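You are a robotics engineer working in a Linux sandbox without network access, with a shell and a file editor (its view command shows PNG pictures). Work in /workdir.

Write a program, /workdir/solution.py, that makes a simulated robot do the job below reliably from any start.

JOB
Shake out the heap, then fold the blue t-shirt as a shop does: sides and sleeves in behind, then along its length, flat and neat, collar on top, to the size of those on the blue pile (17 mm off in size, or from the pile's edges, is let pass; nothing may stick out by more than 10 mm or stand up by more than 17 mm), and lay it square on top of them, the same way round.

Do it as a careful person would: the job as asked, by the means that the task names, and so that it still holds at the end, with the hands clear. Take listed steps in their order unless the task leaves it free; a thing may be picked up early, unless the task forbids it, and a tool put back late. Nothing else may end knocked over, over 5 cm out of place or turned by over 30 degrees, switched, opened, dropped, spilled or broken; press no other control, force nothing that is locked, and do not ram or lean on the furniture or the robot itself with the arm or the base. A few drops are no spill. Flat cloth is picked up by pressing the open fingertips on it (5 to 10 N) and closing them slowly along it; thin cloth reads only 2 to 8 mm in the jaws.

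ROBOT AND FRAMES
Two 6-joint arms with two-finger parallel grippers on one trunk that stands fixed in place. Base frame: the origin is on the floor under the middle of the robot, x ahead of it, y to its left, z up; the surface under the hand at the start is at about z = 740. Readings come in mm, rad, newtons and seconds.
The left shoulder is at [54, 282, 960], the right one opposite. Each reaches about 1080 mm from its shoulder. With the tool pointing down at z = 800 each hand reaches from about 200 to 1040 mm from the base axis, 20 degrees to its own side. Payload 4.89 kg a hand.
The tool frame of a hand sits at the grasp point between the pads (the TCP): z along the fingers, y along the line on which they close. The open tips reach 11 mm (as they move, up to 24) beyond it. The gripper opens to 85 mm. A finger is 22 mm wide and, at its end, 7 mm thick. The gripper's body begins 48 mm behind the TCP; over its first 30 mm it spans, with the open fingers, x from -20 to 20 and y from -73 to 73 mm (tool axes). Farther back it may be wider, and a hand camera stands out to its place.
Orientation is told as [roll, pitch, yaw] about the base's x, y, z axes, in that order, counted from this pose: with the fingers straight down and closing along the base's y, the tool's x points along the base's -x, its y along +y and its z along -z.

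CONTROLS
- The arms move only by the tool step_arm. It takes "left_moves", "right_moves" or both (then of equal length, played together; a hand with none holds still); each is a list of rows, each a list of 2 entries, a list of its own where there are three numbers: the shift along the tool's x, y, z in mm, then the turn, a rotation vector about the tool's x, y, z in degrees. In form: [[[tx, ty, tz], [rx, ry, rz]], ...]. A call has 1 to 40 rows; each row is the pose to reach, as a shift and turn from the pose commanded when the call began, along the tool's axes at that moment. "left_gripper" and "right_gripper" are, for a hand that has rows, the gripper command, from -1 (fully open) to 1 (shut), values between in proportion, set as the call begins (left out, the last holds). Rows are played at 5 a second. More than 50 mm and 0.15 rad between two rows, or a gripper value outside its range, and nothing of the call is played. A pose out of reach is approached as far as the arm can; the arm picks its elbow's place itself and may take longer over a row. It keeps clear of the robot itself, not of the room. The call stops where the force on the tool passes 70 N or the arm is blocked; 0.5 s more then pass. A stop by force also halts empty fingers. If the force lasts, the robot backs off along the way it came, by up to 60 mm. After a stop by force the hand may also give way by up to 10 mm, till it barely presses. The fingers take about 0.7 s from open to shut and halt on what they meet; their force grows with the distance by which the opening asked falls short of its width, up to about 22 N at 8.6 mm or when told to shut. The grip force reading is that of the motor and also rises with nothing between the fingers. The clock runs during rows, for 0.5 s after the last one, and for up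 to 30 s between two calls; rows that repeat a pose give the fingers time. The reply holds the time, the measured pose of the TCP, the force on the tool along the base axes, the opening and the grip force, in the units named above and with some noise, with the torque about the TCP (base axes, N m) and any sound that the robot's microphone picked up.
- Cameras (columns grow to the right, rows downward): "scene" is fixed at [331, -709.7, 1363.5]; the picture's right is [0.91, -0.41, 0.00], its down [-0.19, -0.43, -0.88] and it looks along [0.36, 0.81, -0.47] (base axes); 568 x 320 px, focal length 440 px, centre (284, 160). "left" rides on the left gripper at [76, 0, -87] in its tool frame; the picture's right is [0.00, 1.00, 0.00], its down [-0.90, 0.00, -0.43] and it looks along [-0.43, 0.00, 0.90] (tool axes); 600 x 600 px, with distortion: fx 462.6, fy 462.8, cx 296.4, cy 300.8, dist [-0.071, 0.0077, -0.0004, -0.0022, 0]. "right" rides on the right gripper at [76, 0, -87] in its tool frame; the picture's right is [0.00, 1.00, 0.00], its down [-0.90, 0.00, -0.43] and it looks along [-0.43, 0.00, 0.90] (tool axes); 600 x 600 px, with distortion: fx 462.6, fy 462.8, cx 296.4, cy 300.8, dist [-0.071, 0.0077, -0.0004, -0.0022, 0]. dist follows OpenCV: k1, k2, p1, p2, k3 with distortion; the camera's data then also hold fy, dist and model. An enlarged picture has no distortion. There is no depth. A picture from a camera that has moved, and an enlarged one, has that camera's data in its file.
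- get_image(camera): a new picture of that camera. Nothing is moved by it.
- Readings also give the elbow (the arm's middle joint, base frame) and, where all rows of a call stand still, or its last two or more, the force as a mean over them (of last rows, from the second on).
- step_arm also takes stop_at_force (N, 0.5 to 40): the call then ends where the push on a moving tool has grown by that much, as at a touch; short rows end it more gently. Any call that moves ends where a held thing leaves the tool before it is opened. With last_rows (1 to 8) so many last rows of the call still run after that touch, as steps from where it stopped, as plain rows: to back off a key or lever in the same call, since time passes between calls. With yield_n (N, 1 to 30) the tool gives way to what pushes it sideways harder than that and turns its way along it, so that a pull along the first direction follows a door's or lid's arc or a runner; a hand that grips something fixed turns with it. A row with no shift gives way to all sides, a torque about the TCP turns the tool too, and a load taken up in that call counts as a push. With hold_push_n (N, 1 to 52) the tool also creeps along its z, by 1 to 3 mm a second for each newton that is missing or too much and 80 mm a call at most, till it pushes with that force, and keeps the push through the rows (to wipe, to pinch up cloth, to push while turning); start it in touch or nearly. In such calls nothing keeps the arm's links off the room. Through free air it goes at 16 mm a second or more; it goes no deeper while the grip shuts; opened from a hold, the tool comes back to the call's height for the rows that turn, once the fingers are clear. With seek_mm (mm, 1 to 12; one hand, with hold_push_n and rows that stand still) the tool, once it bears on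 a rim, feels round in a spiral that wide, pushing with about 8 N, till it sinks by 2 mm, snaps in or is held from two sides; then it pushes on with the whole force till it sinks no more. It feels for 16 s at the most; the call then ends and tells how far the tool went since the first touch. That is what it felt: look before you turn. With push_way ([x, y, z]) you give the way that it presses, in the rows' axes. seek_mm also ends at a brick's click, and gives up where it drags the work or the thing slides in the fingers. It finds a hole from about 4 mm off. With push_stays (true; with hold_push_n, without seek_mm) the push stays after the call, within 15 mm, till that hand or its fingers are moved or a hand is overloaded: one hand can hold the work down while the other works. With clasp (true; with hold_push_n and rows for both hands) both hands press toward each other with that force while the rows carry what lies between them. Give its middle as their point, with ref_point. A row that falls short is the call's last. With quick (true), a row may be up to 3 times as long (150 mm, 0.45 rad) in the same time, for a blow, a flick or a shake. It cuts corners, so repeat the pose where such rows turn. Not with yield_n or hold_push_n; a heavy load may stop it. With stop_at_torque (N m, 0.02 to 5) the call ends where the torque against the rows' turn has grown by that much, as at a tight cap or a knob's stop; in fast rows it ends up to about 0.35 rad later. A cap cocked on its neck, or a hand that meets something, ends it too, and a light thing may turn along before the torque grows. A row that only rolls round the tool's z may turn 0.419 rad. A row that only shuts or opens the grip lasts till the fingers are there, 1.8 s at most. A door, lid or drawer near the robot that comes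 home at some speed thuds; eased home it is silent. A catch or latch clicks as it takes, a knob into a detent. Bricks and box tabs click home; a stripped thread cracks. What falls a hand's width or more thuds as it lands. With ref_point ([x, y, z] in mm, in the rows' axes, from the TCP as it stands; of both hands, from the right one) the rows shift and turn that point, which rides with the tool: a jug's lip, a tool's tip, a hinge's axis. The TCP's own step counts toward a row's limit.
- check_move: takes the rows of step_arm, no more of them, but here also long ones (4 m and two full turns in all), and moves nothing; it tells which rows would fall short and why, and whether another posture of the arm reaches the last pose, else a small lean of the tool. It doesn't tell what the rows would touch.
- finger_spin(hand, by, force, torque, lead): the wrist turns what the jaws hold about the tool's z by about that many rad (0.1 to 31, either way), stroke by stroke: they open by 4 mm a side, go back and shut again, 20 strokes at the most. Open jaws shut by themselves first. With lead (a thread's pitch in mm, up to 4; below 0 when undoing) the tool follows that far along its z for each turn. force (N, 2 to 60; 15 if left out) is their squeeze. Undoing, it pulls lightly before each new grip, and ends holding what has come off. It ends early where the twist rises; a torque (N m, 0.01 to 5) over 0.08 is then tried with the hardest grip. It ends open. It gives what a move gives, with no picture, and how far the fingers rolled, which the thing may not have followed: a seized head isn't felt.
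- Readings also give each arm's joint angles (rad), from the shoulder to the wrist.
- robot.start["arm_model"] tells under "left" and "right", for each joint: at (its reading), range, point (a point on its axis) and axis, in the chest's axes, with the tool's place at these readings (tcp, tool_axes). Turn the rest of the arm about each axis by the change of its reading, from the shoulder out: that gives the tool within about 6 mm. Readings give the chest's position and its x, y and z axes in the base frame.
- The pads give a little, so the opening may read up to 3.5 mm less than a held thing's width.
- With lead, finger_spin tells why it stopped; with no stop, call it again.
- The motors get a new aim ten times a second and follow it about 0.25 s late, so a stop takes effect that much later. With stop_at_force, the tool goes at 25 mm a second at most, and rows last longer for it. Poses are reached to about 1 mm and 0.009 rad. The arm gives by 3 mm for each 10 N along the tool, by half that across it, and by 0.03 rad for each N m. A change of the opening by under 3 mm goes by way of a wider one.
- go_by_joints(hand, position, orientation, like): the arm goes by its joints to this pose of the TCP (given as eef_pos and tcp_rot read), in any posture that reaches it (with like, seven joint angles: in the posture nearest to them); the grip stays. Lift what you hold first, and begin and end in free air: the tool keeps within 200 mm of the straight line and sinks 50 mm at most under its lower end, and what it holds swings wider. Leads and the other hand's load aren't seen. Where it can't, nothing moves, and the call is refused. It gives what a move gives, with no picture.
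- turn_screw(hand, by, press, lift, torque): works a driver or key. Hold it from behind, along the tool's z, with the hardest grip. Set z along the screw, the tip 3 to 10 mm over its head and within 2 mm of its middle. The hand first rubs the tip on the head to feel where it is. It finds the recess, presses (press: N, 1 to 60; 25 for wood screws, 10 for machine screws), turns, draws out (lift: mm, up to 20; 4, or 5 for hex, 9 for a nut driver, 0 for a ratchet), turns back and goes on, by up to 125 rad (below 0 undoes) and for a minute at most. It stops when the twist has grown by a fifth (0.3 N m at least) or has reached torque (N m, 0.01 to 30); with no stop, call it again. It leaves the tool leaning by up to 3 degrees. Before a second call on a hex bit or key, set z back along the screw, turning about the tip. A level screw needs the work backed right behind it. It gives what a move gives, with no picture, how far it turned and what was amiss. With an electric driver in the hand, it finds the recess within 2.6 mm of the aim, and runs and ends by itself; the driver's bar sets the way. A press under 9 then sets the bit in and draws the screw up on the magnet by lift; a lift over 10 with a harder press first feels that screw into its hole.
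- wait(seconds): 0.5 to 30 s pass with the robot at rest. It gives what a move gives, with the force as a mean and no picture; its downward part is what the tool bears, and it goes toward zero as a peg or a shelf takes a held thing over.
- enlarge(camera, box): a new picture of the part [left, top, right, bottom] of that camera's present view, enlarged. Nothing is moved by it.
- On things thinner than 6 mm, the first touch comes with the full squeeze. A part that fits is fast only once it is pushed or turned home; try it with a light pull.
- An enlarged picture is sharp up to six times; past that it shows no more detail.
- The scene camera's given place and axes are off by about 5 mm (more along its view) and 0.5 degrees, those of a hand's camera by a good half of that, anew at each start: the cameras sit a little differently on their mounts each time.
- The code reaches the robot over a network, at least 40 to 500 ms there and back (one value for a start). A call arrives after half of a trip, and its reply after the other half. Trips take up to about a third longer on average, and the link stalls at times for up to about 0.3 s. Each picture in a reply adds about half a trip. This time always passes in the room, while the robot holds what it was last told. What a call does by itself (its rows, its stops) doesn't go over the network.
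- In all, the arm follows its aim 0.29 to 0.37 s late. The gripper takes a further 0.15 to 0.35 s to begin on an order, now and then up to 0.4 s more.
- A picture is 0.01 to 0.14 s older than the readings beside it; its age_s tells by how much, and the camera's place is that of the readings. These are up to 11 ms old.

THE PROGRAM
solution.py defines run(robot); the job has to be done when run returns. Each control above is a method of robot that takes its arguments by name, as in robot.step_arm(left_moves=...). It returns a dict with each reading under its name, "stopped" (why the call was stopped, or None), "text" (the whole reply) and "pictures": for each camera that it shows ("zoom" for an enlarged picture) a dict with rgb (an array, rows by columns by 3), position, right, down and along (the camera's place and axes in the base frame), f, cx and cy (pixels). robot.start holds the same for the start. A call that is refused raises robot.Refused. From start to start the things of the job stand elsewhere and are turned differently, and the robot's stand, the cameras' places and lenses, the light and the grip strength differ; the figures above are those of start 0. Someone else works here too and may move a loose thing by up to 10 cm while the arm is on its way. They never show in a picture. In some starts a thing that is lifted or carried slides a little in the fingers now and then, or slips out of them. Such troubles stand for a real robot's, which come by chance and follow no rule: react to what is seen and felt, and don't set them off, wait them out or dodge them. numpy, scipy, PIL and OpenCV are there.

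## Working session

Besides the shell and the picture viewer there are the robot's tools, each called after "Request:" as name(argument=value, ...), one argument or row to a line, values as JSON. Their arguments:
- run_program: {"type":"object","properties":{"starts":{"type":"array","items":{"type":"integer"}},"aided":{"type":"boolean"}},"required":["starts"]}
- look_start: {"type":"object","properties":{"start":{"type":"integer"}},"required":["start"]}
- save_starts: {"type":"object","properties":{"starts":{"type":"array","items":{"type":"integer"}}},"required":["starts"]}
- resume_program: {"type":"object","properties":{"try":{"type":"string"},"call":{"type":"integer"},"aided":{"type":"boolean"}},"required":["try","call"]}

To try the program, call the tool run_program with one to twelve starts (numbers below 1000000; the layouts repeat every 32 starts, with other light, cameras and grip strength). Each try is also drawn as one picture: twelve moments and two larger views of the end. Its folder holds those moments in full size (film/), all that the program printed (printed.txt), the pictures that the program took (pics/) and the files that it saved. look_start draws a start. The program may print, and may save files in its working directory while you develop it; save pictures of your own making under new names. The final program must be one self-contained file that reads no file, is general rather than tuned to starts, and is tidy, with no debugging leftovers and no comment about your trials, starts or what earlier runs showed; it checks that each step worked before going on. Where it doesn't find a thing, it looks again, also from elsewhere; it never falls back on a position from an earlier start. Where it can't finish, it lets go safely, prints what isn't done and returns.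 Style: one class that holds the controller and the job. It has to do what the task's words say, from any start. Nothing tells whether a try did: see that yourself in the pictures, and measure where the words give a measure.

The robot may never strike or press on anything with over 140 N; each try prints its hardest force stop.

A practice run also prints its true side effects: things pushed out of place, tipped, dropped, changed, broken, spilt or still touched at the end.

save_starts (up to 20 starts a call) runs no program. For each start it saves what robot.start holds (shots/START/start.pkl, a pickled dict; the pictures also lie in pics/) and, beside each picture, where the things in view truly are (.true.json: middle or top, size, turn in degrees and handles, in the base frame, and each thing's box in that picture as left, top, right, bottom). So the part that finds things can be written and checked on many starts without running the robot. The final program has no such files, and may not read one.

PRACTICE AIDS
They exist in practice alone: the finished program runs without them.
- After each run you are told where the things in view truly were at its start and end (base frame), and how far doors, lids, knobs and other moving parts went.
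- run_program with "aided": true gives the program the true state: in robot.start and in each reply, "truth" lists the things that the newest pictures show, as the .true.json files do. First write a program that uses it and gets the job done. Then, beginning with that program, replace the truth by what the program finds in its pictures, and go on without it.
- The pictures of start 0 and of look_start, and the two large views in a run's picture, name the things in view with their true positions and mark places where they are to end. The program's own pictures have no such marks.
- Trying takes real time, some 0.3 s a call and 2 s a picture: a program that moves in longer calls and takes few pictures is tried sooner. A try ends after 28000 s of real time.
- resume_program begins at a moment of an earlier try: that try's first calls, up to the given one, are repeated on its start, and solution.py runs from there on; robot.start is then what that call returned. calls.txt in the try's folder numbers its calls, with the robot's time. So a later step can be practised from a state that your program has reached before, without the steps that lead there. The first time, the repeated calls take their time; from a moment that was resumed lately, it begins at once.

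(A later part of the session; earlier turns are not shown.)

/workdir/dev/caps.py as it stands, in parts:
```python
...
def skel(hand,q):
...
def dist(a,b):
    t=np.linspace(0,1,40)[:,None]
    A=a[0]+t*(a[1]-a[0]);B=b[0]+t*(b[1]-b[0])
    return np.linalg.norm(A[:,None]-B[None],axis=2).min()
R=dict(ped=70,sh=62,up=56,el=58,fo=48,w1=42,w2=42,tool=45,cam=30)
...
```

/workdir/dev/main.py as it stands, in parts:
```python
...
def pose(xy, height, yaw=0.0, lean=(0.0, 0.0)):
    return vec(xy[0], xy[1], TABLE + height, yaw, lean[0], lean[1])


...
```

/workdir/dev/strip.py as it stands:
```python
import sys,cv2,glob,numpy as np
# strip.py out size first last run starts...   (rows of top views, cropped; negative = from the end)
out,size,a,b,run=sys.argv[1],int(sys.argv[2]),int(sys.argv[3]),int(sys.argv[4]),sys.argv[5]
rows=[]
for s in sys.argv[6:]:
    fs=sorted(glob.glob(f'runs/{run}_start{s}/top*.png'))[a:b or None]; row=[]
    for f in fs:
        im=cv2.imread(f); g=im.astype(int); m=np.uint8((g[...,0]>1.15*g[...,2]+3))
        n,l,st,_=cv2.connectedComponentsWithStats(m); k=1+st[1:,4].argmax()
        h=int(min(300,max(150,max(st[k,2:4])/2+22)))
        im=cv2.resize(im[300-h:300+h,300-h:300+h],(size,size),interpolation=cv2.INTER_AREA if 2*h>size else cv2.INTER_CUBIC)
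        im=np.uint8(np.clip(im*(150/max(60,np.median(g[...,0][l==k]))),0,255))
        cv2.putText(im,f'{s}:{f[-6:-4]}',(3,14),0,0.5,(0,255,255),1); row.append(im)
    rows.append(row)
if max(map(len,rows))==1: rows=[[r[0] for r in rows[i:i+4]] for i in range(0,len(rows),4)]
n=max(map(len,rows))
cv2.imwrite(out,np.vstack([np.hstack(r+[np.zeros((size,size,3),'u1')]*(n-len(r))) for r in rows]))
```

View /workdir/view/m.png

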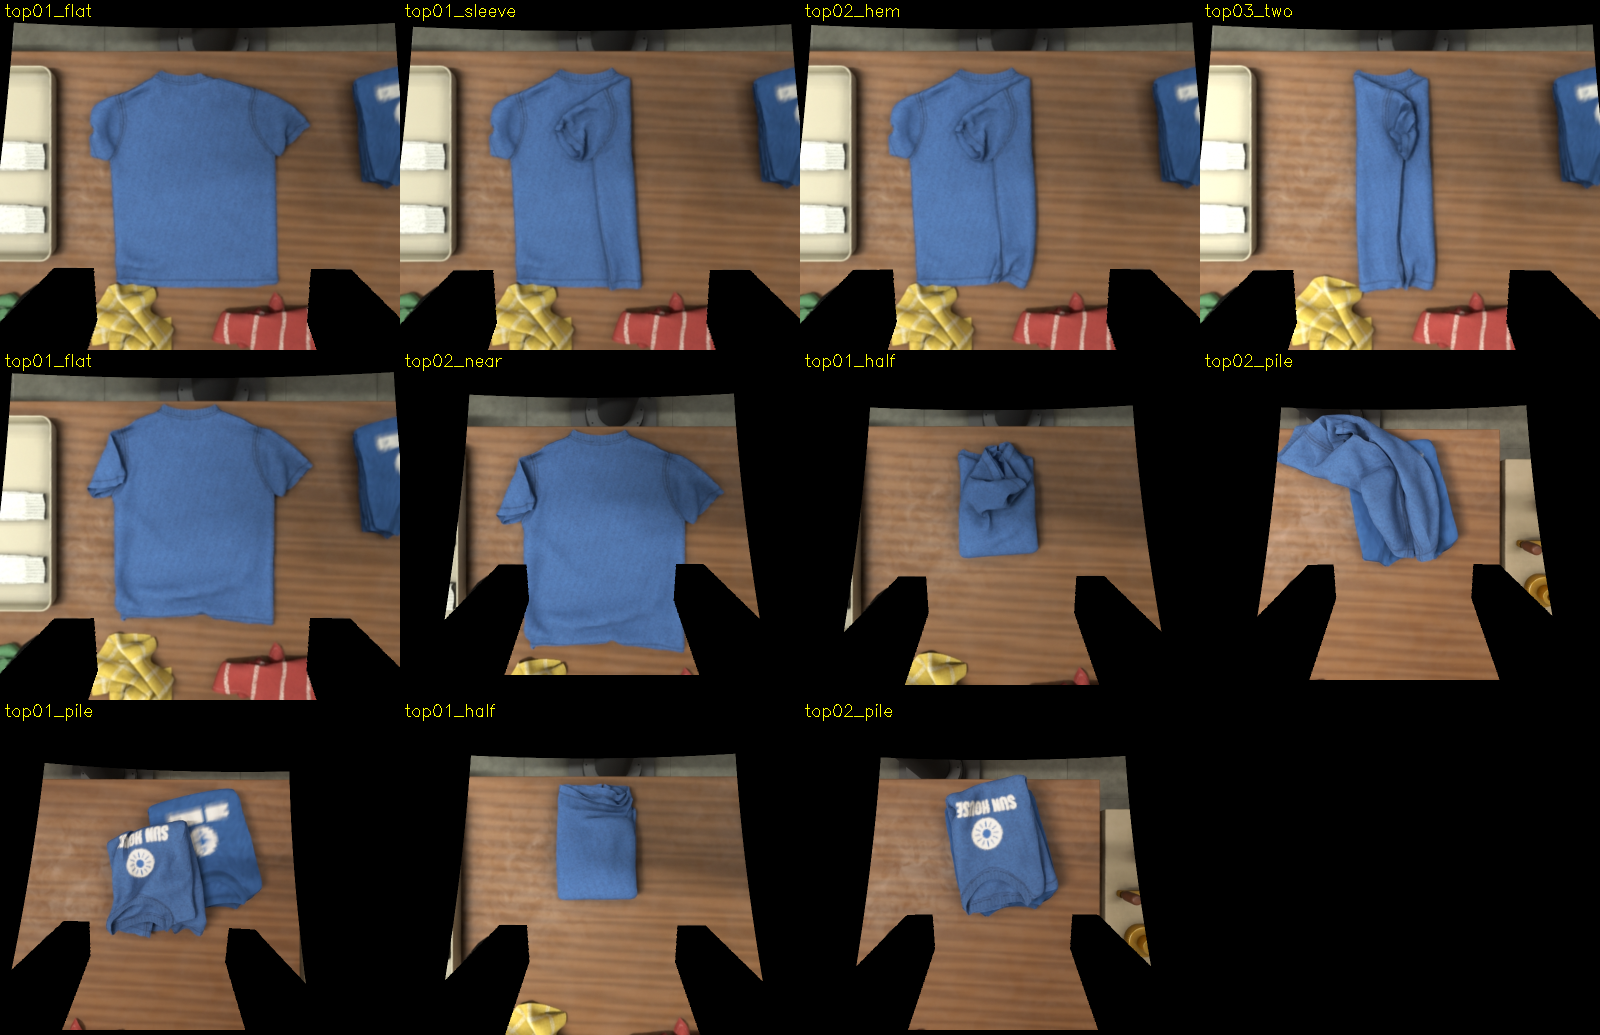

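```bash
cd /workdir; ls runs/013_start0 runs/013_start3 | tr '\n' ' '; python3 dev/strip.py view/m.png 260 -3 0 013 0 2 3 5 7 8 9 13 14 15; python3 - <<'E'
import cv2,numpy as np
im=cv2.imread('/workdir/view/m.png'); h=im.shape[0]//2
cv2.imwrite('/workdir/view/m.png',np.hstack([im[:h],im[h:]]))
E
```

```text
runs/013_start0: calls.txt film film.png log.txt pics printed.txt solution.py survey00.png top01.png top02.png top03.png top04.png top05.png top06.png top07.png  runs/013_start3: calls.txt film film.png log.txt pics printed.txt solution.py survey00.png top01.png top02.png top03.png top04.png top05.png top06.png top07.png 
```

View /workdir/view/m.png

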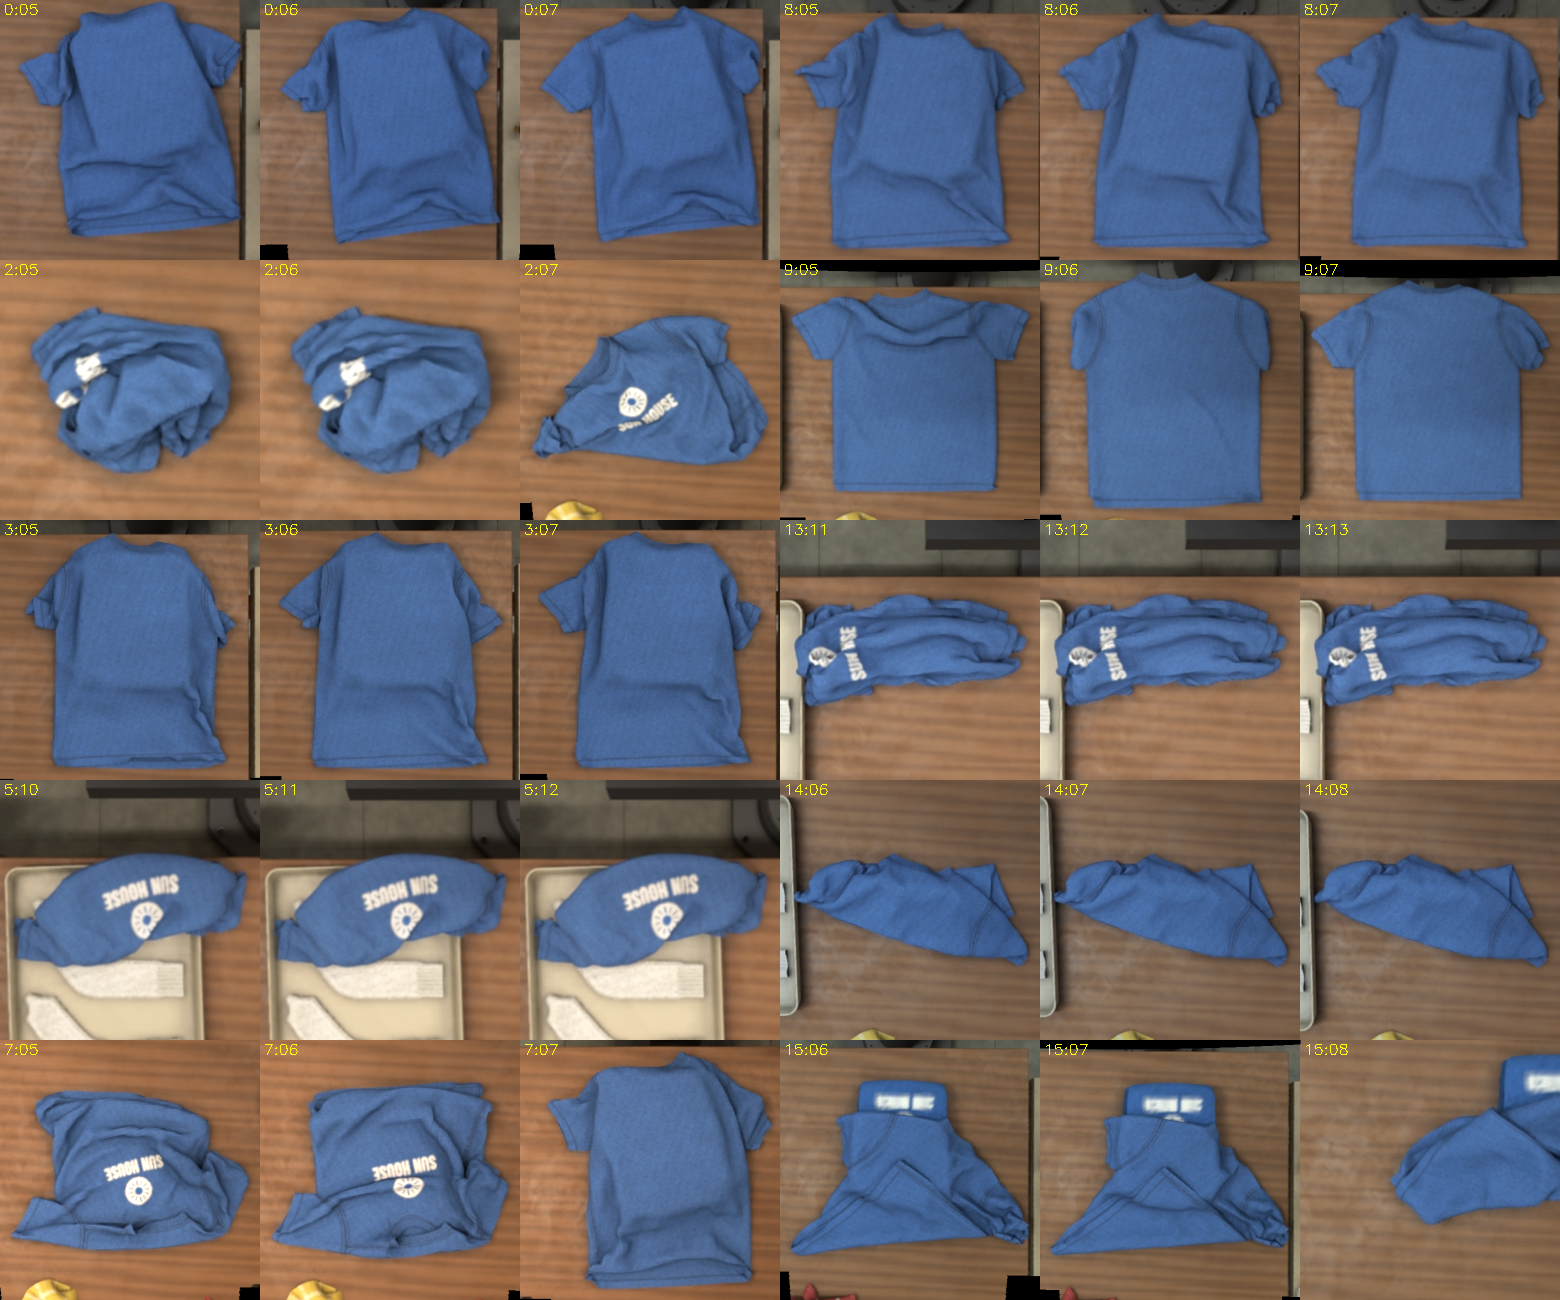

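```bash
cd /workdir; ls runs/006_start0 | tr '\n' ' '; python3 dev/strip.py view/m.png 330 -2 0 006 0 3 5 6 7 9 14 15; python3 - <<'E'
import cv2,numpy as np
im=cv2.imread('/workdir/view/m.png'); h=im.shape[0]//2
cv2.imwrite('/workdir/view/m.png',np.hstack([im[:h],im[h:]]))
E
grep -h "truth" runs/006_start*/log.txt | tail -8 | cut -c1-300
```

```text
calls.txt film film.png log.txt pics printed.txt solution.py top01_heap.png top02_line1.png top03_line2.png top04_diag.png top05_open.png    truth {'centre': [504.0, 260.0, 1064.0], 'corners': [[435.0, 272.0, 930.0], [490.0, 190.0, 1038.0], [554.0, 248.0, 904.0], [520.0, 324.0, 938.0]], 'top_z': 1336.0, 'own_corners': [[533.0, 241.0, 839.0], [446.0, 240.0, 1008.0], [501.0, 250.0, 1317.0], [533.0, 276.0, 860.0]], 'lies_open': 0.08, 'ne
   truth {'centre': [525.0, 7.0, 754.0], 'corners': [[492.0, -262.0, 749.0], [521.0, -256.0, 751.0], [584.0, 211.0, 758.0], [460.0, 167.0, 746.0]], 'top_z': 782.0, 'own_corners': [[534.0, 199.0, 757.0], [463.0, 19.0, 742.0], [503.0, -247.0, 746.0], [574.0, 185.0, 763.0]], 'lies_open': 0.36, 'neck': 
   truth {'centre': [488.0, -278.0, 1092.0], 'corners': [[416.0, -247.0, 1044.0], [406.0, -343.0, 964.0], [575.0, -265.0, 1022.0], [532.0, -213.0, 998.0]], 'top_z': 1357.0, 'own_corners': [[416.0, -247.0, 1044.0], [492.0, -251.0, 885.0], [489.0, -308.0, 886.0], [491.0, -271.0, 1327.0]], 'lies_open':
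   truth {'centre': [492.0, -13.0, 752.0], 'corners': [[371.0, -145.0, 760.0], [508.0, -242.0, 756.0], [501.0, 249.0, 753.0], [491.0, 247.0, 759.0]], 'top_z': 782.0, 'own_corners': [[448.0, 33.0, 742.0], [503.0, -197.0, 742.0], [511.0, -230.0, 750.0], [491.0, 223.0, 753.0]], 'lies_open': 0.44, 'neck
   truth {'centre': [646.0, 4.0, 1085.0], 'corners': [[649.0, 260.0, 1178.0], [650.0, -278.0, 1167.0], [650.0, -278.0, 1167.0], [649.0, 260.0, 1178.0]], 'top_z': 1191.0, 'own_corners': [[632.0, 175.0, 899.0], [636.0, -123.0, 877.0], [650.0, -266.0, 1170.0], [647.0, 229.0, 1171.0]], 'lies_open': 0.15
   truth {'centre': [394.0, -33.0, 747.0], 'corners': [[276.0, 138.0, 743.0], [322.0, -291.0, 748.0], [604.0, -132.0, 742.0], [542.0, 173.0, 742.0]], 'top_z': 780.0, 'own_corners': [[542.0, 173.0, 742.0], [603.0, -131.0, 752.0], [326.0, -281.0, 753.0], [346.0, 153.0, 747.0]], 'lies_open': 0.66, 'nec
   truth {'centre': [648.0, 19.0, 1068.0], 'corners': [[647.0, -251.0, 1154.0], [647.0, -251.0, 1154.0], [656.0, 233.0, 1156.0], [656.0, 233.0, 1156.0]], 'top_z': 1167.0, 'own_corners': [[682.0, 2.0, 992.0], [648.0, -241.0, 1146.0], [649.0, -101.0, 878.0], [679.0, 174.0, 1118.0]], 'lies_open': 0.16,
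   truth {'centre': [385.0, -4.0, 749.0], 'corners': [[265.0, 158.0, 756.0], [324.0, -253.0, 757.0], [591.0, -101.0, 755.0], [497.0, 91.0, 753.0]], 'top_z': 786.0, 'own_corners': [[469.0, -18.0, 759.0], [330.0, -249.0, 749.0], [581.0, -94.0, 755.0], [279.0, 96.0, 773.0]], 'lies_open': 0.49, 'neck': 
```

View /workdir/view/m.png

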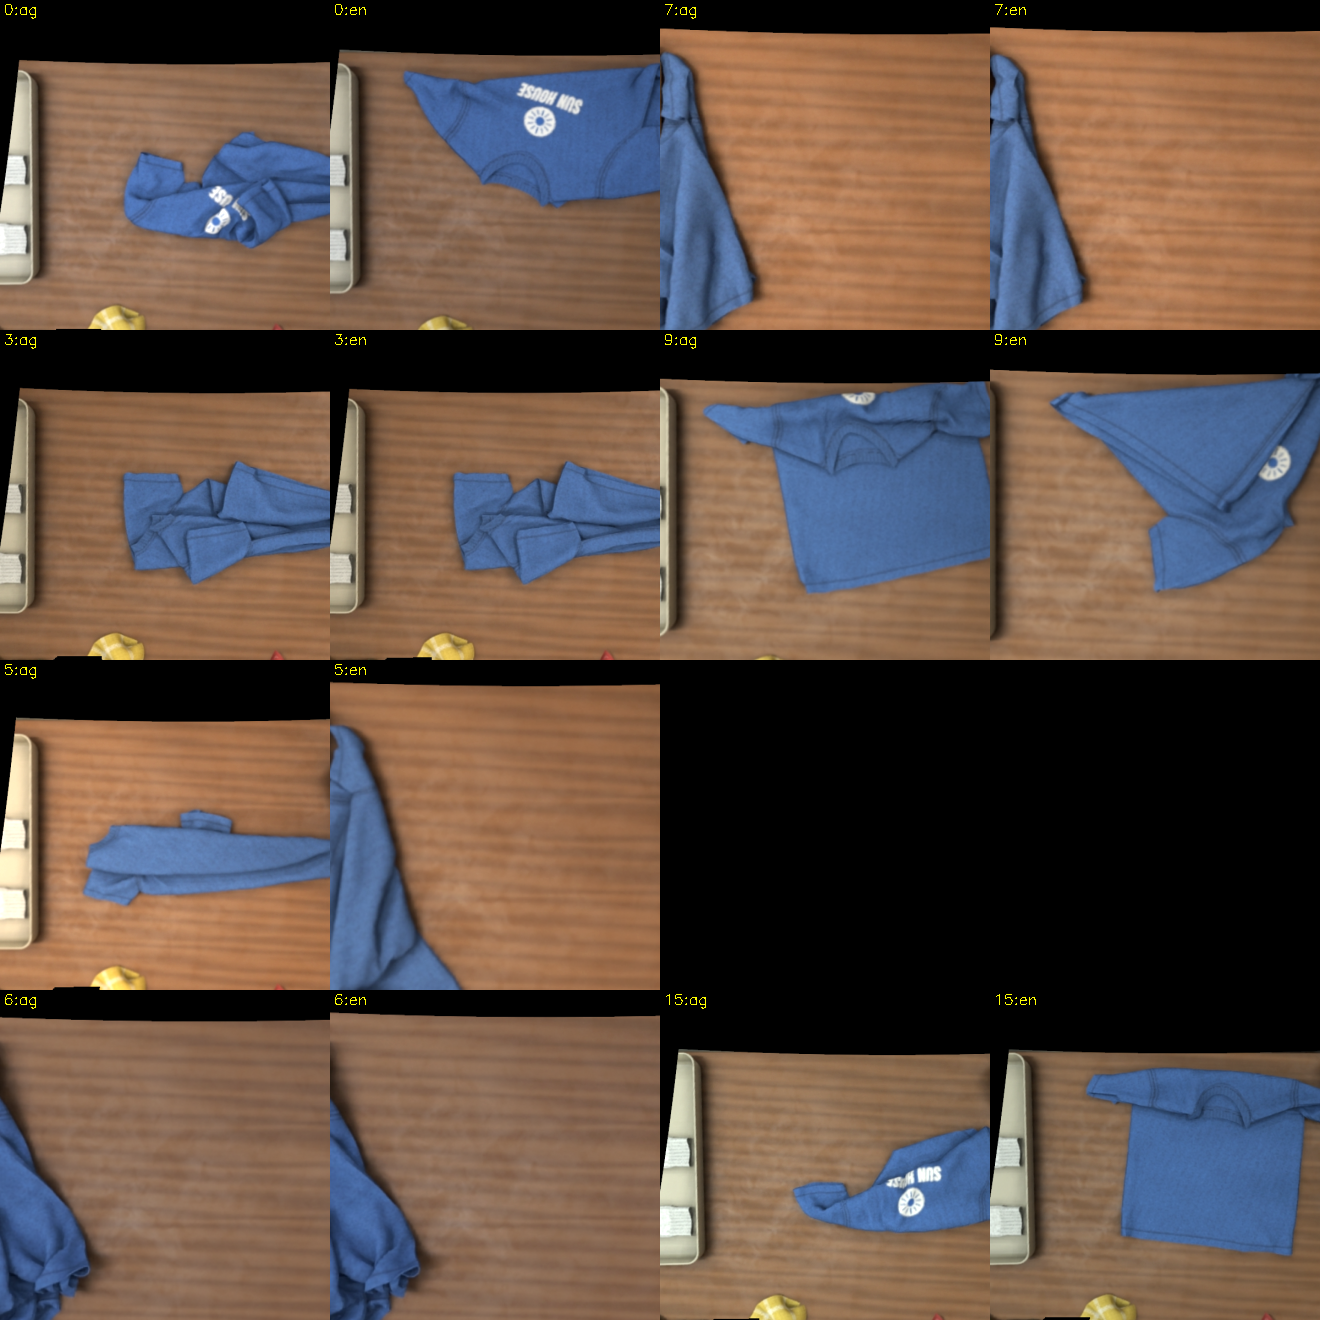

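```bash
cd /workdir; python3 dev/strip.py view/m.png 200 2 10 016 37 39 41; grep -h "step\|sleeves" runs/016_start37/log.txt runs/016_start41/log.txt runs/016_start39/log.txt | cut -c1-150
```

```text
[58s r549 c24] step tips l:[648, 106, 109] L0.00 F[-1.0, 0.3, -0.5] w35.9 g0.0 r:[646, -367, 109] L0.00 F[-0.1, 0.0, 0.6] w35.9 g0.1
[91s r784 c40] step hem l:[621, 106, 112] L0.00 F[0.7, -0.1, 0.0] w36.0 g0.1 r:[751, -183, 111] L0.00 F[-0.1, -0.6, 0.3] w36.4 g0.1
    sleeves 205.6 190.32 hem [ 3.  1. -1. -2. -2. -1. -0.  1.  1.  1. -2.] sides -8.53 -1.71 neck 428.67
[65s r623 c24] step tips l:[631, 211, 111] L0.00 F[0.9, 0.3, 0.3] w36.6 g0.1 r:[631, -253, 111] L0.00 F[-0.6, -0.8, 0.2] w35.6 g0.1
[102s r866 c40] step hem l:[640, 207, 107] L0.00 F[-0.4, 0.0, -0.2] w36.2 g0.1 r:[748, -93, 104] L0.00 F[0.2, -0.8, -1.2] w36.4 g0.0
    sleeves 194.58 199.33 hem [ 1. -1. -1. -1. -1. -1. -1. -1. -1. -1.  7.] sides -6.43 -0.24 neck 436.47
[73s r781 c25] step tips l:[616, -128, 112] L0.00 F[0.0, -0.1, -0.9] w36.3 g0.1 r:[580, -603, 110] L0.00 F[0.3, 0.1, -0.4] w36.1 g0.0
[89s r804 c33] step hem l:[371, -155, 152] L0.00 F[-0.2, 0.2, 0.6] w35.6 g0.2 r:[313, -444, 155] L0.06 F[0.8, 0.3, -0.3] w35.8 g0.1
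[106s r827 c41] step hem l:[370, -156, 140] L0.00 F[-0.4, 1.0, -0.7] w36.4 g0.1 r:[315, -440, 148] L0.08 F[-1.0, 0.5, 0.9] w36.3 g0.0
[123s r850 c49] step hem l:[368, -158, 138] L0.00 F[0.5, 0.3, 0.4] w35.4 g0.0 r:[316, -442, 150] L0.08 F[0.4, -0.3, -0.5] w36.1 g0.0
[170s r1270 c68] step tips l:[613, -133, 108] L0.00 F[0.0, 0.2, -0.5] w36.6 g0.1 r:[583, -590, 111] L0.00 F[0.6, -0.6, -0.4] w35.8 g0.1
[187s r1294 c76] step hem l:[362, -154, 127] L0.01 F[0.0, 0.2, -0.2] w36.4 g0.1 r:[325, -441, 132] L0.00 F[0.0, 0.1, -0.6] w35.9 g0.1
[204s r1320 c84] step hem l:[361, -157, 117] L0.00 F[-0.6, 1.5, -0.8] w36.4 g0.0 r:[325, -444, 131] L0.01 F[-1.0, 0.3, 0.1] w35.3 g0.0
[221s r1344 c92] step hem l:[359, -157, 129] L0.01 F[0.2, -0.2, 0.8] w36.3 g0.0 r:[324, -446, 135] L0.01 F[0.5, 0.1, 0.4] w36.4 g0.1
    self.log("step " + step)  #DBG
    if tag.startswith("step") and job.state["time_s"] > 215: raise RuntimeError("time")
```

View /workdir/view/m.png

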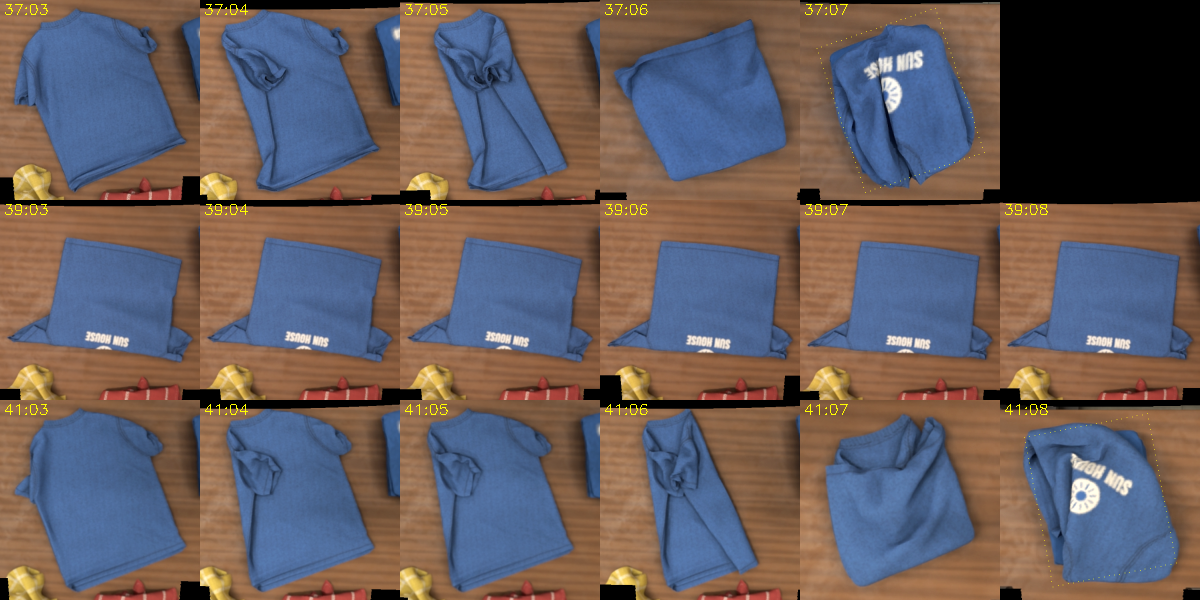

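```bash
cd /workdir; cat dev/k2.py; echo ------; cat dev/caps.py | head -60; echo -----; cat dev/mock.py | head -80; grep SHORT runs/016_start39/log.txt | head -3 | cut -c1-400;  grep SHORT runs/016_start13/log.txt | head -8 | cut -c1-400
```

```text
import pickle
def main(job):
    rng = np.random.default_rng(int(job.robot.start["left_eef_pos"][1] * 10))
    job.move([{h: job.parked(h) for h in HANDS}], grip=10)
    out = []
    for i in range(26):
        half = rng.choice((62, 145, 230)); z = rng.choice((90, 90, 200, 330, 430, 520))
        y = rng.uniform(-420, -120) - half
        if y - half < -720: y = -720 + half
        ll = vec(rng.uniform(-0.4, 0), rng.uniform(-0.7, -0.15)); lr = vec(rng.choice((0, 0, -0.3)), rng.choice((0, 0.2)) if half > 100 else 0.2)
        P = lambda x: {"left": job.reachable("left", pose((x, y + half), z, -np.pi / 2, ll)), "right": pose((x, y - half), z, np.pi / 2, lr)}
        home = {"left": pose((480, -130), 380, -np.pi / 2, (0, -0.3)), "right": pose((480, -480), 380, np.pi / 2)}
        job.move([job.offset(HANDS, (60, 0), 10), home], grip=10)
        ok = job.move([P(440)], grip=10) and job.move([P(190)], step=14, grip=10)
        s = job.state
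        out.append(dict(ok=ok, text=s["text"], aim={h: job.measured(h) for h in HANDS}, j={h: s[h + "_joint angles"] for h in HANDS}, e={h: s[h + "_elbow"] for h in HANDS}))
        job.log("sample")
    pickle.dump((out, job.robot.start["arm_model"]), open("out.pkl", "wb"))
------
import pickle,sys,re,numpy as np
sys.path.insert(0,'dev')
exec(open('dev/main.py').read())
S=[]
for s in (0,32,64):
    out,model=pickle.load(open(f'runs/015_start{s}/out.pkl','rb')); S+=out
def skel(hand,q):
    base=vec(60,420*SIDE[hand],960); F=axes(q); z=F[:,2]
    w2=q[:3]-(242+TIP)*z
    d=w2[:2]-base[:2]; az=bearing(d)+SIDE[hand]*np.arcsin(min(1,134/np.linalg.norm(d)))
    out=vec(*heading(az),0); inn=-SIDE[hand]*vec(*normal(heading(az)),0)
    w1o=w2-100*unit(np.cross(z,vec(*normal(heading(az)),0)))
    r,h=(w1o-base)@out,(w1o-base)[2]; D=np.hypot(r,h)
    a=np.arctan2(h,r)+np.arccos(np.clip((425**2+D*D-392**2)/(2*425*D),-1,1))
    el=base+425*(np.cos(a)*out+np.sin(a)*vec(0,0,1))
    return {'ped':(base-vec(0,0,300),base+vec(0,0,10)),'sh':(base,base+150*inn),'up':(base+138*inn,el+138*inn),'el':(el,el+150*inn),'fo':(el+7*inn,w1o-127*inn),'w1':(w1o-127*inn,w1o),'w2':(w1o,w2),'tool':(w2,q[:3]-80*z),'cam':(tcp(q)+F@vec(60,0,-90),tcp(q)+F@vec(80,0,-90))},el+7*inn
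def dist(a,b):
    t=np.linspace(0,1,40)[:,None]
    A=a[0]+t*(a[1]-a[0]);B=b[0]+t*(b[1]-b[0])
    return np.linalg.norm(A[:,None]-B[None],axis=2).min()
R=dict(ped=70,sh=62,up=56,el=58,fo=48,w1=42,w2=42,tool=45,cam=30)
if __name__=="__main__":
  for s in S:
    K={h:skel(h,s['aim'][h]) for h in HANDS}
    why=set(re.findall(r"(left|right) hand[^\n]*?(other arm|robot's body|joint \d|itself)",s['text']))
    pairs=sorted((dist(K['left'][0][a],K['right'][0][b])-R[a]-R[b],a,b) for a in R for b in R)
    own=sorted((dist(K['right'][0][a],K['right'][0][b])-R[a]-R[b],a,b) for a in ('ped','sh','up') for b in ('w1','w2','tool','cam'))
    print(s['ok'],why,[np.round(s['aim'][h][:3]-[0,0,740]).astype(int).tolist() for h in HANDS],'%d %s-%s'%pairs[0],'| own %d %s-%s'%own[0], 'e%d'%np.linalg.norm(K['right'][1]-s['e']['right']))
-----
"""Kinematic stand-in: checks row limits and shows stored top views."""
import sys,os,pickle,json,cv2,numpy as np
from scipy.spatial.transform import Rotation as R
sys.path.insert(0,'/workdir/dev'); from off import load
DOWN=np.diag([-1.,1,-1])
class Refused(Exception): pass
class Mock:
    Refused=Refused
    def __init__(s,world):
        s.start=pickle.load(open('/workdir/shots/9/start.pkl','rb')); s.st=dict(s.start); s.world=world; s.t=0; s.rel=0
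        s.P={h:np.array(s.start[h+'_eef_pos'],float) for h in('left','right')}; s.F={h:DOWN.copy() for h in s.P}; s.yaw={h:0. for h in s.P}
    def step_arm(s,**k):
        st=dict(s.st); st['stopped']=None; st['text']=''; rel=False
        for h in s.P:
            if h+'_moves' not in k: continue
            rows=k[h+'_moves']; assert 1<=len(rows)<=40
            p0,F0=s.P[h].copy(),s.F[h].copy(); lim=3 if k.get('quick') else 1
            if 'stop_at_force' in k: rows=rows[:max(1,len(rows)-1)]
            for t,r in rows:
                p=p0+F0@np.array(t); F=F0@R.from_rotvec(r,degrees=True).as_matrix()
                d=R.from_matrix(F@s.F[h].T).as_rotvec()
                assert np.linalg.norm(p-s.P[h])<=50*lim and np.linalg.norm(d)<=.15*lim,(h,np.linalg.norm(p-s.P[h]),d)
                s.yaw[h]+=d[2]; s.P[h],s.F[h]=p,F
            st[h+'_eef_pos']=s.P[h].tolist(); st[h+'_tcp_rot']=R.from_matrix(s.F[h]@DOWN.T).as_euler('xyz').tolist()
            st[h+'_joint angles']=[0]*6+[s.yaw[h]*(1 if h=='left' else -1)]
            st[h+'_ft_force']=[0,0,6 if 'hold_push_n' in k else 0]
            if h+'_gripper' in k:
                w=max(3,(1-k[h+'_gripper'])*42.5)
                if st[h+'_grip_width']<5<w: rel=True
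                st[h+'_grip_width']=w; st[h+'_finger_force']=20
        s.rel+=rel; s.t+=.2*len(rows)+.8; st['time_s']=s.t
        if 'stop_at_force' in k: st['stopped']='touch'
        s.st=st; return st
    def get_image(s,camera):
        F,P=s.F[camera],s.P[camera]
        pic=dict(position=P+F@[76,0,-87],right=F@[0,1,0],down=F@[-.902,0,-.431],along=F@[-.431,0,.902],f=462.6,cx=296.4,cy=300.8)
        v,u=np.indices((600,600)); d=((u-pic['cx'])/pic['f'])[...,None]*pic['right']+((v-pic['cy'])/pic['f'])[...,None]*pic['down']+pic['along']
        def hit(z):
            g=pic['position']+d*((z-pic['position'][2])/d[...,2])[...,None]; return (g[...,1]+1100).astype('f4'),(g[...,0]-100).astype('f4')
        low,high=s.world(s.rel)
        a=cv2.remap(low,*hit(744),cv2.INTER_LINEAR); b=cv2.remap(high,*hit(778),cv2.INTER_LINEAR)
        pic['rgb']=np.where(cv2.erode(b,np.ones((3,3)))>0,b,a)
        return dict(s.st,pictures={camera:pic})
    SHORT c 16 stopped in row 4 (left hand): the force on the tool changed by as much as was asked; the commanded pose now lies on the row's line, as far along as the tool got 
    SHORT c 19 stopped in row 1 (left hand): the force on the tool changed by as much as was asked; the commanded pose now lies on the row's line, as far along as the tool got 
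    SHORT c 31 None ["right hand out of reach, approached as far as the arm can: row 2 (row 2: the arm would meet the robot's body; short by 4.0 mm and 0.0 rad)"]
    SHORT c 16 stopped in row 4 (right hand): the force on the tool changed by as much as was asked; the commanded pose now lies on the row's line, as far along as the tool got 
    SHORT c 19 stopped in row 1 (left hand): the force on the tool changed by as much as was asked; the commanded pose now lies on the row's line, as far along as the tool got 
    SHORT c 37 stopped in row 22 (left hand): the arm was blocked (arm near the other arm); the commanded pose is now the measured one 
```

```bash
cd /workdir; cat > /tmp/own.py <<'E'
import sys; sys.path.insert(0,'dev')
from caps import *
def own(q,hand='right'):
    K=skel(hand,q)[0]
    return sorted((round(dist(K[a],K[b])-R[a]-R[b]),a,b) for a in ('ped','sh','up') for b in ('w1','w2','tool','cam','fo'))[:3]
for p in [(313,-444,55),(315,-440,48),(324,-446,35),(325,-441,32)]:
    for yaw in (np.pi/2,-np.pi/2,0,np.pi):
        print(p,round(yaw,1),own(pose(p[:2],p[2],yaw)))
for s in S:
    if 'body' in s['text']:
        q=s['aim']['right']; print(np.round(q,2),own(q))
E
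python3 /tmp/own.py; sed -n 28,36p runs/016_start39/calls.txt | cut -c1-400
```

```text
(313, -444, 55) 1.6 [(27, 'up', 'fo'), (30, 'ped', 'fo'), (36, 'ped', 'w1')]
(313, -444, 55) -1.6 [(27, 'up', 'fo'), (30, 'ped', 'fo'), (36, 'ped', 'w1')]
(313, -444, 55) 0 [(27, 'up', 'fo'), (30, 'ped', 'fo'), (36, 'ped', 'w1')]
(313, -444, 55) 3.1 [(27, 'up', 'fo'), (30, 'ped', 'fo'), (36, 'ped', 'w1')]
(315, -440, 48) 1.6 [(27, 'ped', 'fo'), (27, 'up', 'fo'), (33, 'ped', 'w1')]
(315, -440, 48) -1.6 [(27, 'ped', 'fo'), (27, 'up', 'fo'), (33, 'ped', 'w1')]
(315, -440, 48) 0 [(27, 'ped', 'fo'), (27, 'up', 'fo'), (33, 'ped', 'w1')]
(315, -440, 48) 3.1 [(27, 'ped', 'fo'), (27, 'up', 'fo'), (33, 'ped', 'w1')]
(324, -446, 35) 1.6 [(27, 'up', 'fo'), (29, 'ped', 'fo'), (35, 'ped', 'w1')]
(324, -446, 35) -1.6 [(27, 'up', 'fo'), (29, 'ped', 'fo'), (35, 'ped', 'w1')]
(324, -446, 35) 0 [(27, 'up', 'fo'), (29, 'ped', 'fo'), (35, 'ped', 'w1')]
(324, -446, 35) 3.1 [(27, 'up', 'fo'), (29, 'ped', 'fo'), (35, 'ped', 'w1')]
(325, -441, 32) 1.6 [(27, 'up', 'fo'), (29, 'ped', 'fo'), (35, 'ped', 'w1')]
(325, -441, 32) -1.6 [(27, 'up', 'fo'), (29, 'ped', 'fo'), (35, 'ped', 'w1')]
(325, -441, 32) 0 [(27, 'up', 'fo'), (29, 'ped', 'fo'), (35, 'ped', 'w1')]
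(325, -441, 32) 3.1 [(27, 'up', 'fo'), (29, 'ped', 'fo'), (35, 'ped', 'w1')]
[ 2.07850e+02 -3.64960e+02  1.17057e+03  1.57000e+00 -0.00000e+00
  2.00000e-01] [(27, 'up', 'fo'), (151, 'up', 'tool'), (184, 'sh', 'tool')]
[ 2.2425e+02 -3.2171e+02  8.3004e+02  1.5700e+00 -3.0000e-01  2.0000e-01] [(27, 'up', 'fo'), (46, 'sh', 'tool'), (52, 'up', 'tool')]
[ 2.6765e+02 -2.9938e+02  8.2909e+02  1.5700e+00  0.0000e+00  2.0000e-01] [(27, 'up', 'fo'), (28, 'ped', 'fo'), (34, 'ped', 'w1')]
[ 2.4982e+02 -4.3816e+02  9.3907e+02  1.5700e+00  0.0000e+00  2.0000e-01] [(24, 'sh', 'tool'), (27, 'up', 'fo'), (31, 'up', 'tool')]
[ 2.2659e+02 -3.3794e+02  8.2976e+02  1.5700e+00 -3.0000e-01  2.0000e-01] [(27, 'up', 'fo'), (46, 'sh', 'tool'), (52, 'up', 'tool')]
[ 2.5604e+02 -3.4483e+02  9.3918e+02  1.5700e+00  0.0000e+00  2.0000e-01] [(27, 'up', 'fo'), (29, 'sh', 'tool'), (37, 'up', 'tool')]
[ 2.34440e+02 -4.17660e+02  1.06957e+03  1.57000e+00 -1.00000e-02
  2.00000e-01] [(27, 'up', 'fo'), (102, 'sh', 'tool'), (105, 'up', 'tool')]
[ 2.5397e+02 -3.3966e+02  9.3967e+02  1.5700e+00  0.0000e+00  2.0000e-01] [(27, 'up', 'fo'), (28, 'sh', 'tool'), (36, 'up', 'tool')]
[ 279.47 -440.55  829.5     1.57    0.      0.  ] [(27, 'up', 'fo'), (28, 'ped', 'fo'), (34, 'ped', 'w1')]
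[ 2.7176e+02 -3.5536e+02  8.2897e+02  1.5700e+00  0.0000e+00  2.0000e-01] [(27, 'up', 'fo'), (28, 'ped', 'fo'), (34, 'ped', 'w1')]
[ 2.5054e+02 -2.5303e+02  8.3138e+02  1.5700e+00 -0.0000e+00  2.0000e-01] [(27, 'up', 'fo'), (29, 'ped', 'fo'), (35, 'ped', 'w1')]
[ 2.1515e+02 -2.9444e+02  8.2986e+02  1.5700e+00 -3.0000e-01  2.0000e-01] [(27, 'up', 'fo'), (45, 'sh', 'tool'), (52, 'up', 'tool')]
[ 2.5898e+02 -3.8870e+02  9.3926e+02  1.5700e+00 -0.0000e+00  2.0000e-01] [(27, 'up', 'fo'), (28, 'sh', 'tool'), (35, 'up', 'tool')]
[ 237.3  -469.47 1068.8     1.56   -0.     -0.  ] [(27, 'up', 'fo'), (121, 'sh', 'tool'), (127, 'up', 'tool')]
[ 2.24750e+02 -3.79980e+02  1.06929e+03  1.57000e+00  0.00000e+00
  2.00000e-01] [(27, 'up', 'fo'), (91, 'sh', 'tool'), (93, 'up', 'tool')]
28 82.9 s step_arm
29 83.2 s get_image
30 84.1 s get_image
31 85.9 s step_arm
32 87.0 s step_arm
33 88.7 s step_arm
34 93.1 s step_arm
35 93.4 s get_image
36 99.3 s step_arm
```

```bash
cd /workdir; cat > /tmp/own.py <<'E'
import sys; sys.path.insert(0,'dev')
from caps import *
def own(q,hand='right'):
    K=skel(hand,q)[0]
    return min((dist(K[a],K[b])-R[a]-R[b],a,b) for a,b in [('ped','fo'),('ped','w1'),('ped','w2'),('ped','tool'),('sh','tool'),('up','tool')])
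for lean in (0,0.15,0.3,0.5):
  for z in (0,30,60,100,200):
    for r in range(400,100,-4):
        q=pose((60+r-266*np.sin(lean),-420),z,np.pi/2,(-lean,0))
        o=own(q)
        if o[0]<30: print(lean,z,'wrist radius',r,'tip x',round(q[0]),o[1:]); break
E
python3 /tmp/own.py
```

```text
0 0 wrist radius 276 tip x 336 ('ped', 'fo')
0 30 wrist radius 268 tip x 328 ('ped', 'fo')
0 60 wrist radius 248 tip x 308 ('ped', 'fo')
0 100 wrist radius 204 tip x 264 ('ped', 'fo')
0 200 wrist radius 180 tip x 240 ('sh', 'tool')
0.15 0 wrist radius 272 tip x 292 ('ped', 'fo')
0.15 30 wrist radius 260 tip x 280 ('ped', 'fo')
0.15 60 wrist radius 240 tip x 260 ('ped', 'fo')
0.15 100 wrist radius 204 tip x 224 ('sh', 'tool')
0.15 200 wrist radius 196 tip x 216 ('sh', 'tool')
0.3 0 wrist radius 268 tip x 249 ('ped', 'fo')
0.3 30 wrist radius 256 tip x 237 ('ped', 'fo')
0.3 60 wrist radius 236 tip x 217 ('ped', 'fo')
0.3 100 wrist radius 216 tip x 197 ('sh', 'tool')
0.3 200 wrist radius 212 tip x 193 ('sh', 'tool')
0.5 0 wrist radius 264 tip x 196 ('ped', 'fo')
0.5 30 wrist radius 252 tip x 184 ('ped', 'fo')
0.5 60 wrist radius 236 tip x 168 ('ped', 'fo')
0.5 100 wrist radius 240 tip x 172 ('sh', 'tool')
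0.5 200 wrist radius 240 tip x 172 ('sh', 'tool')
```

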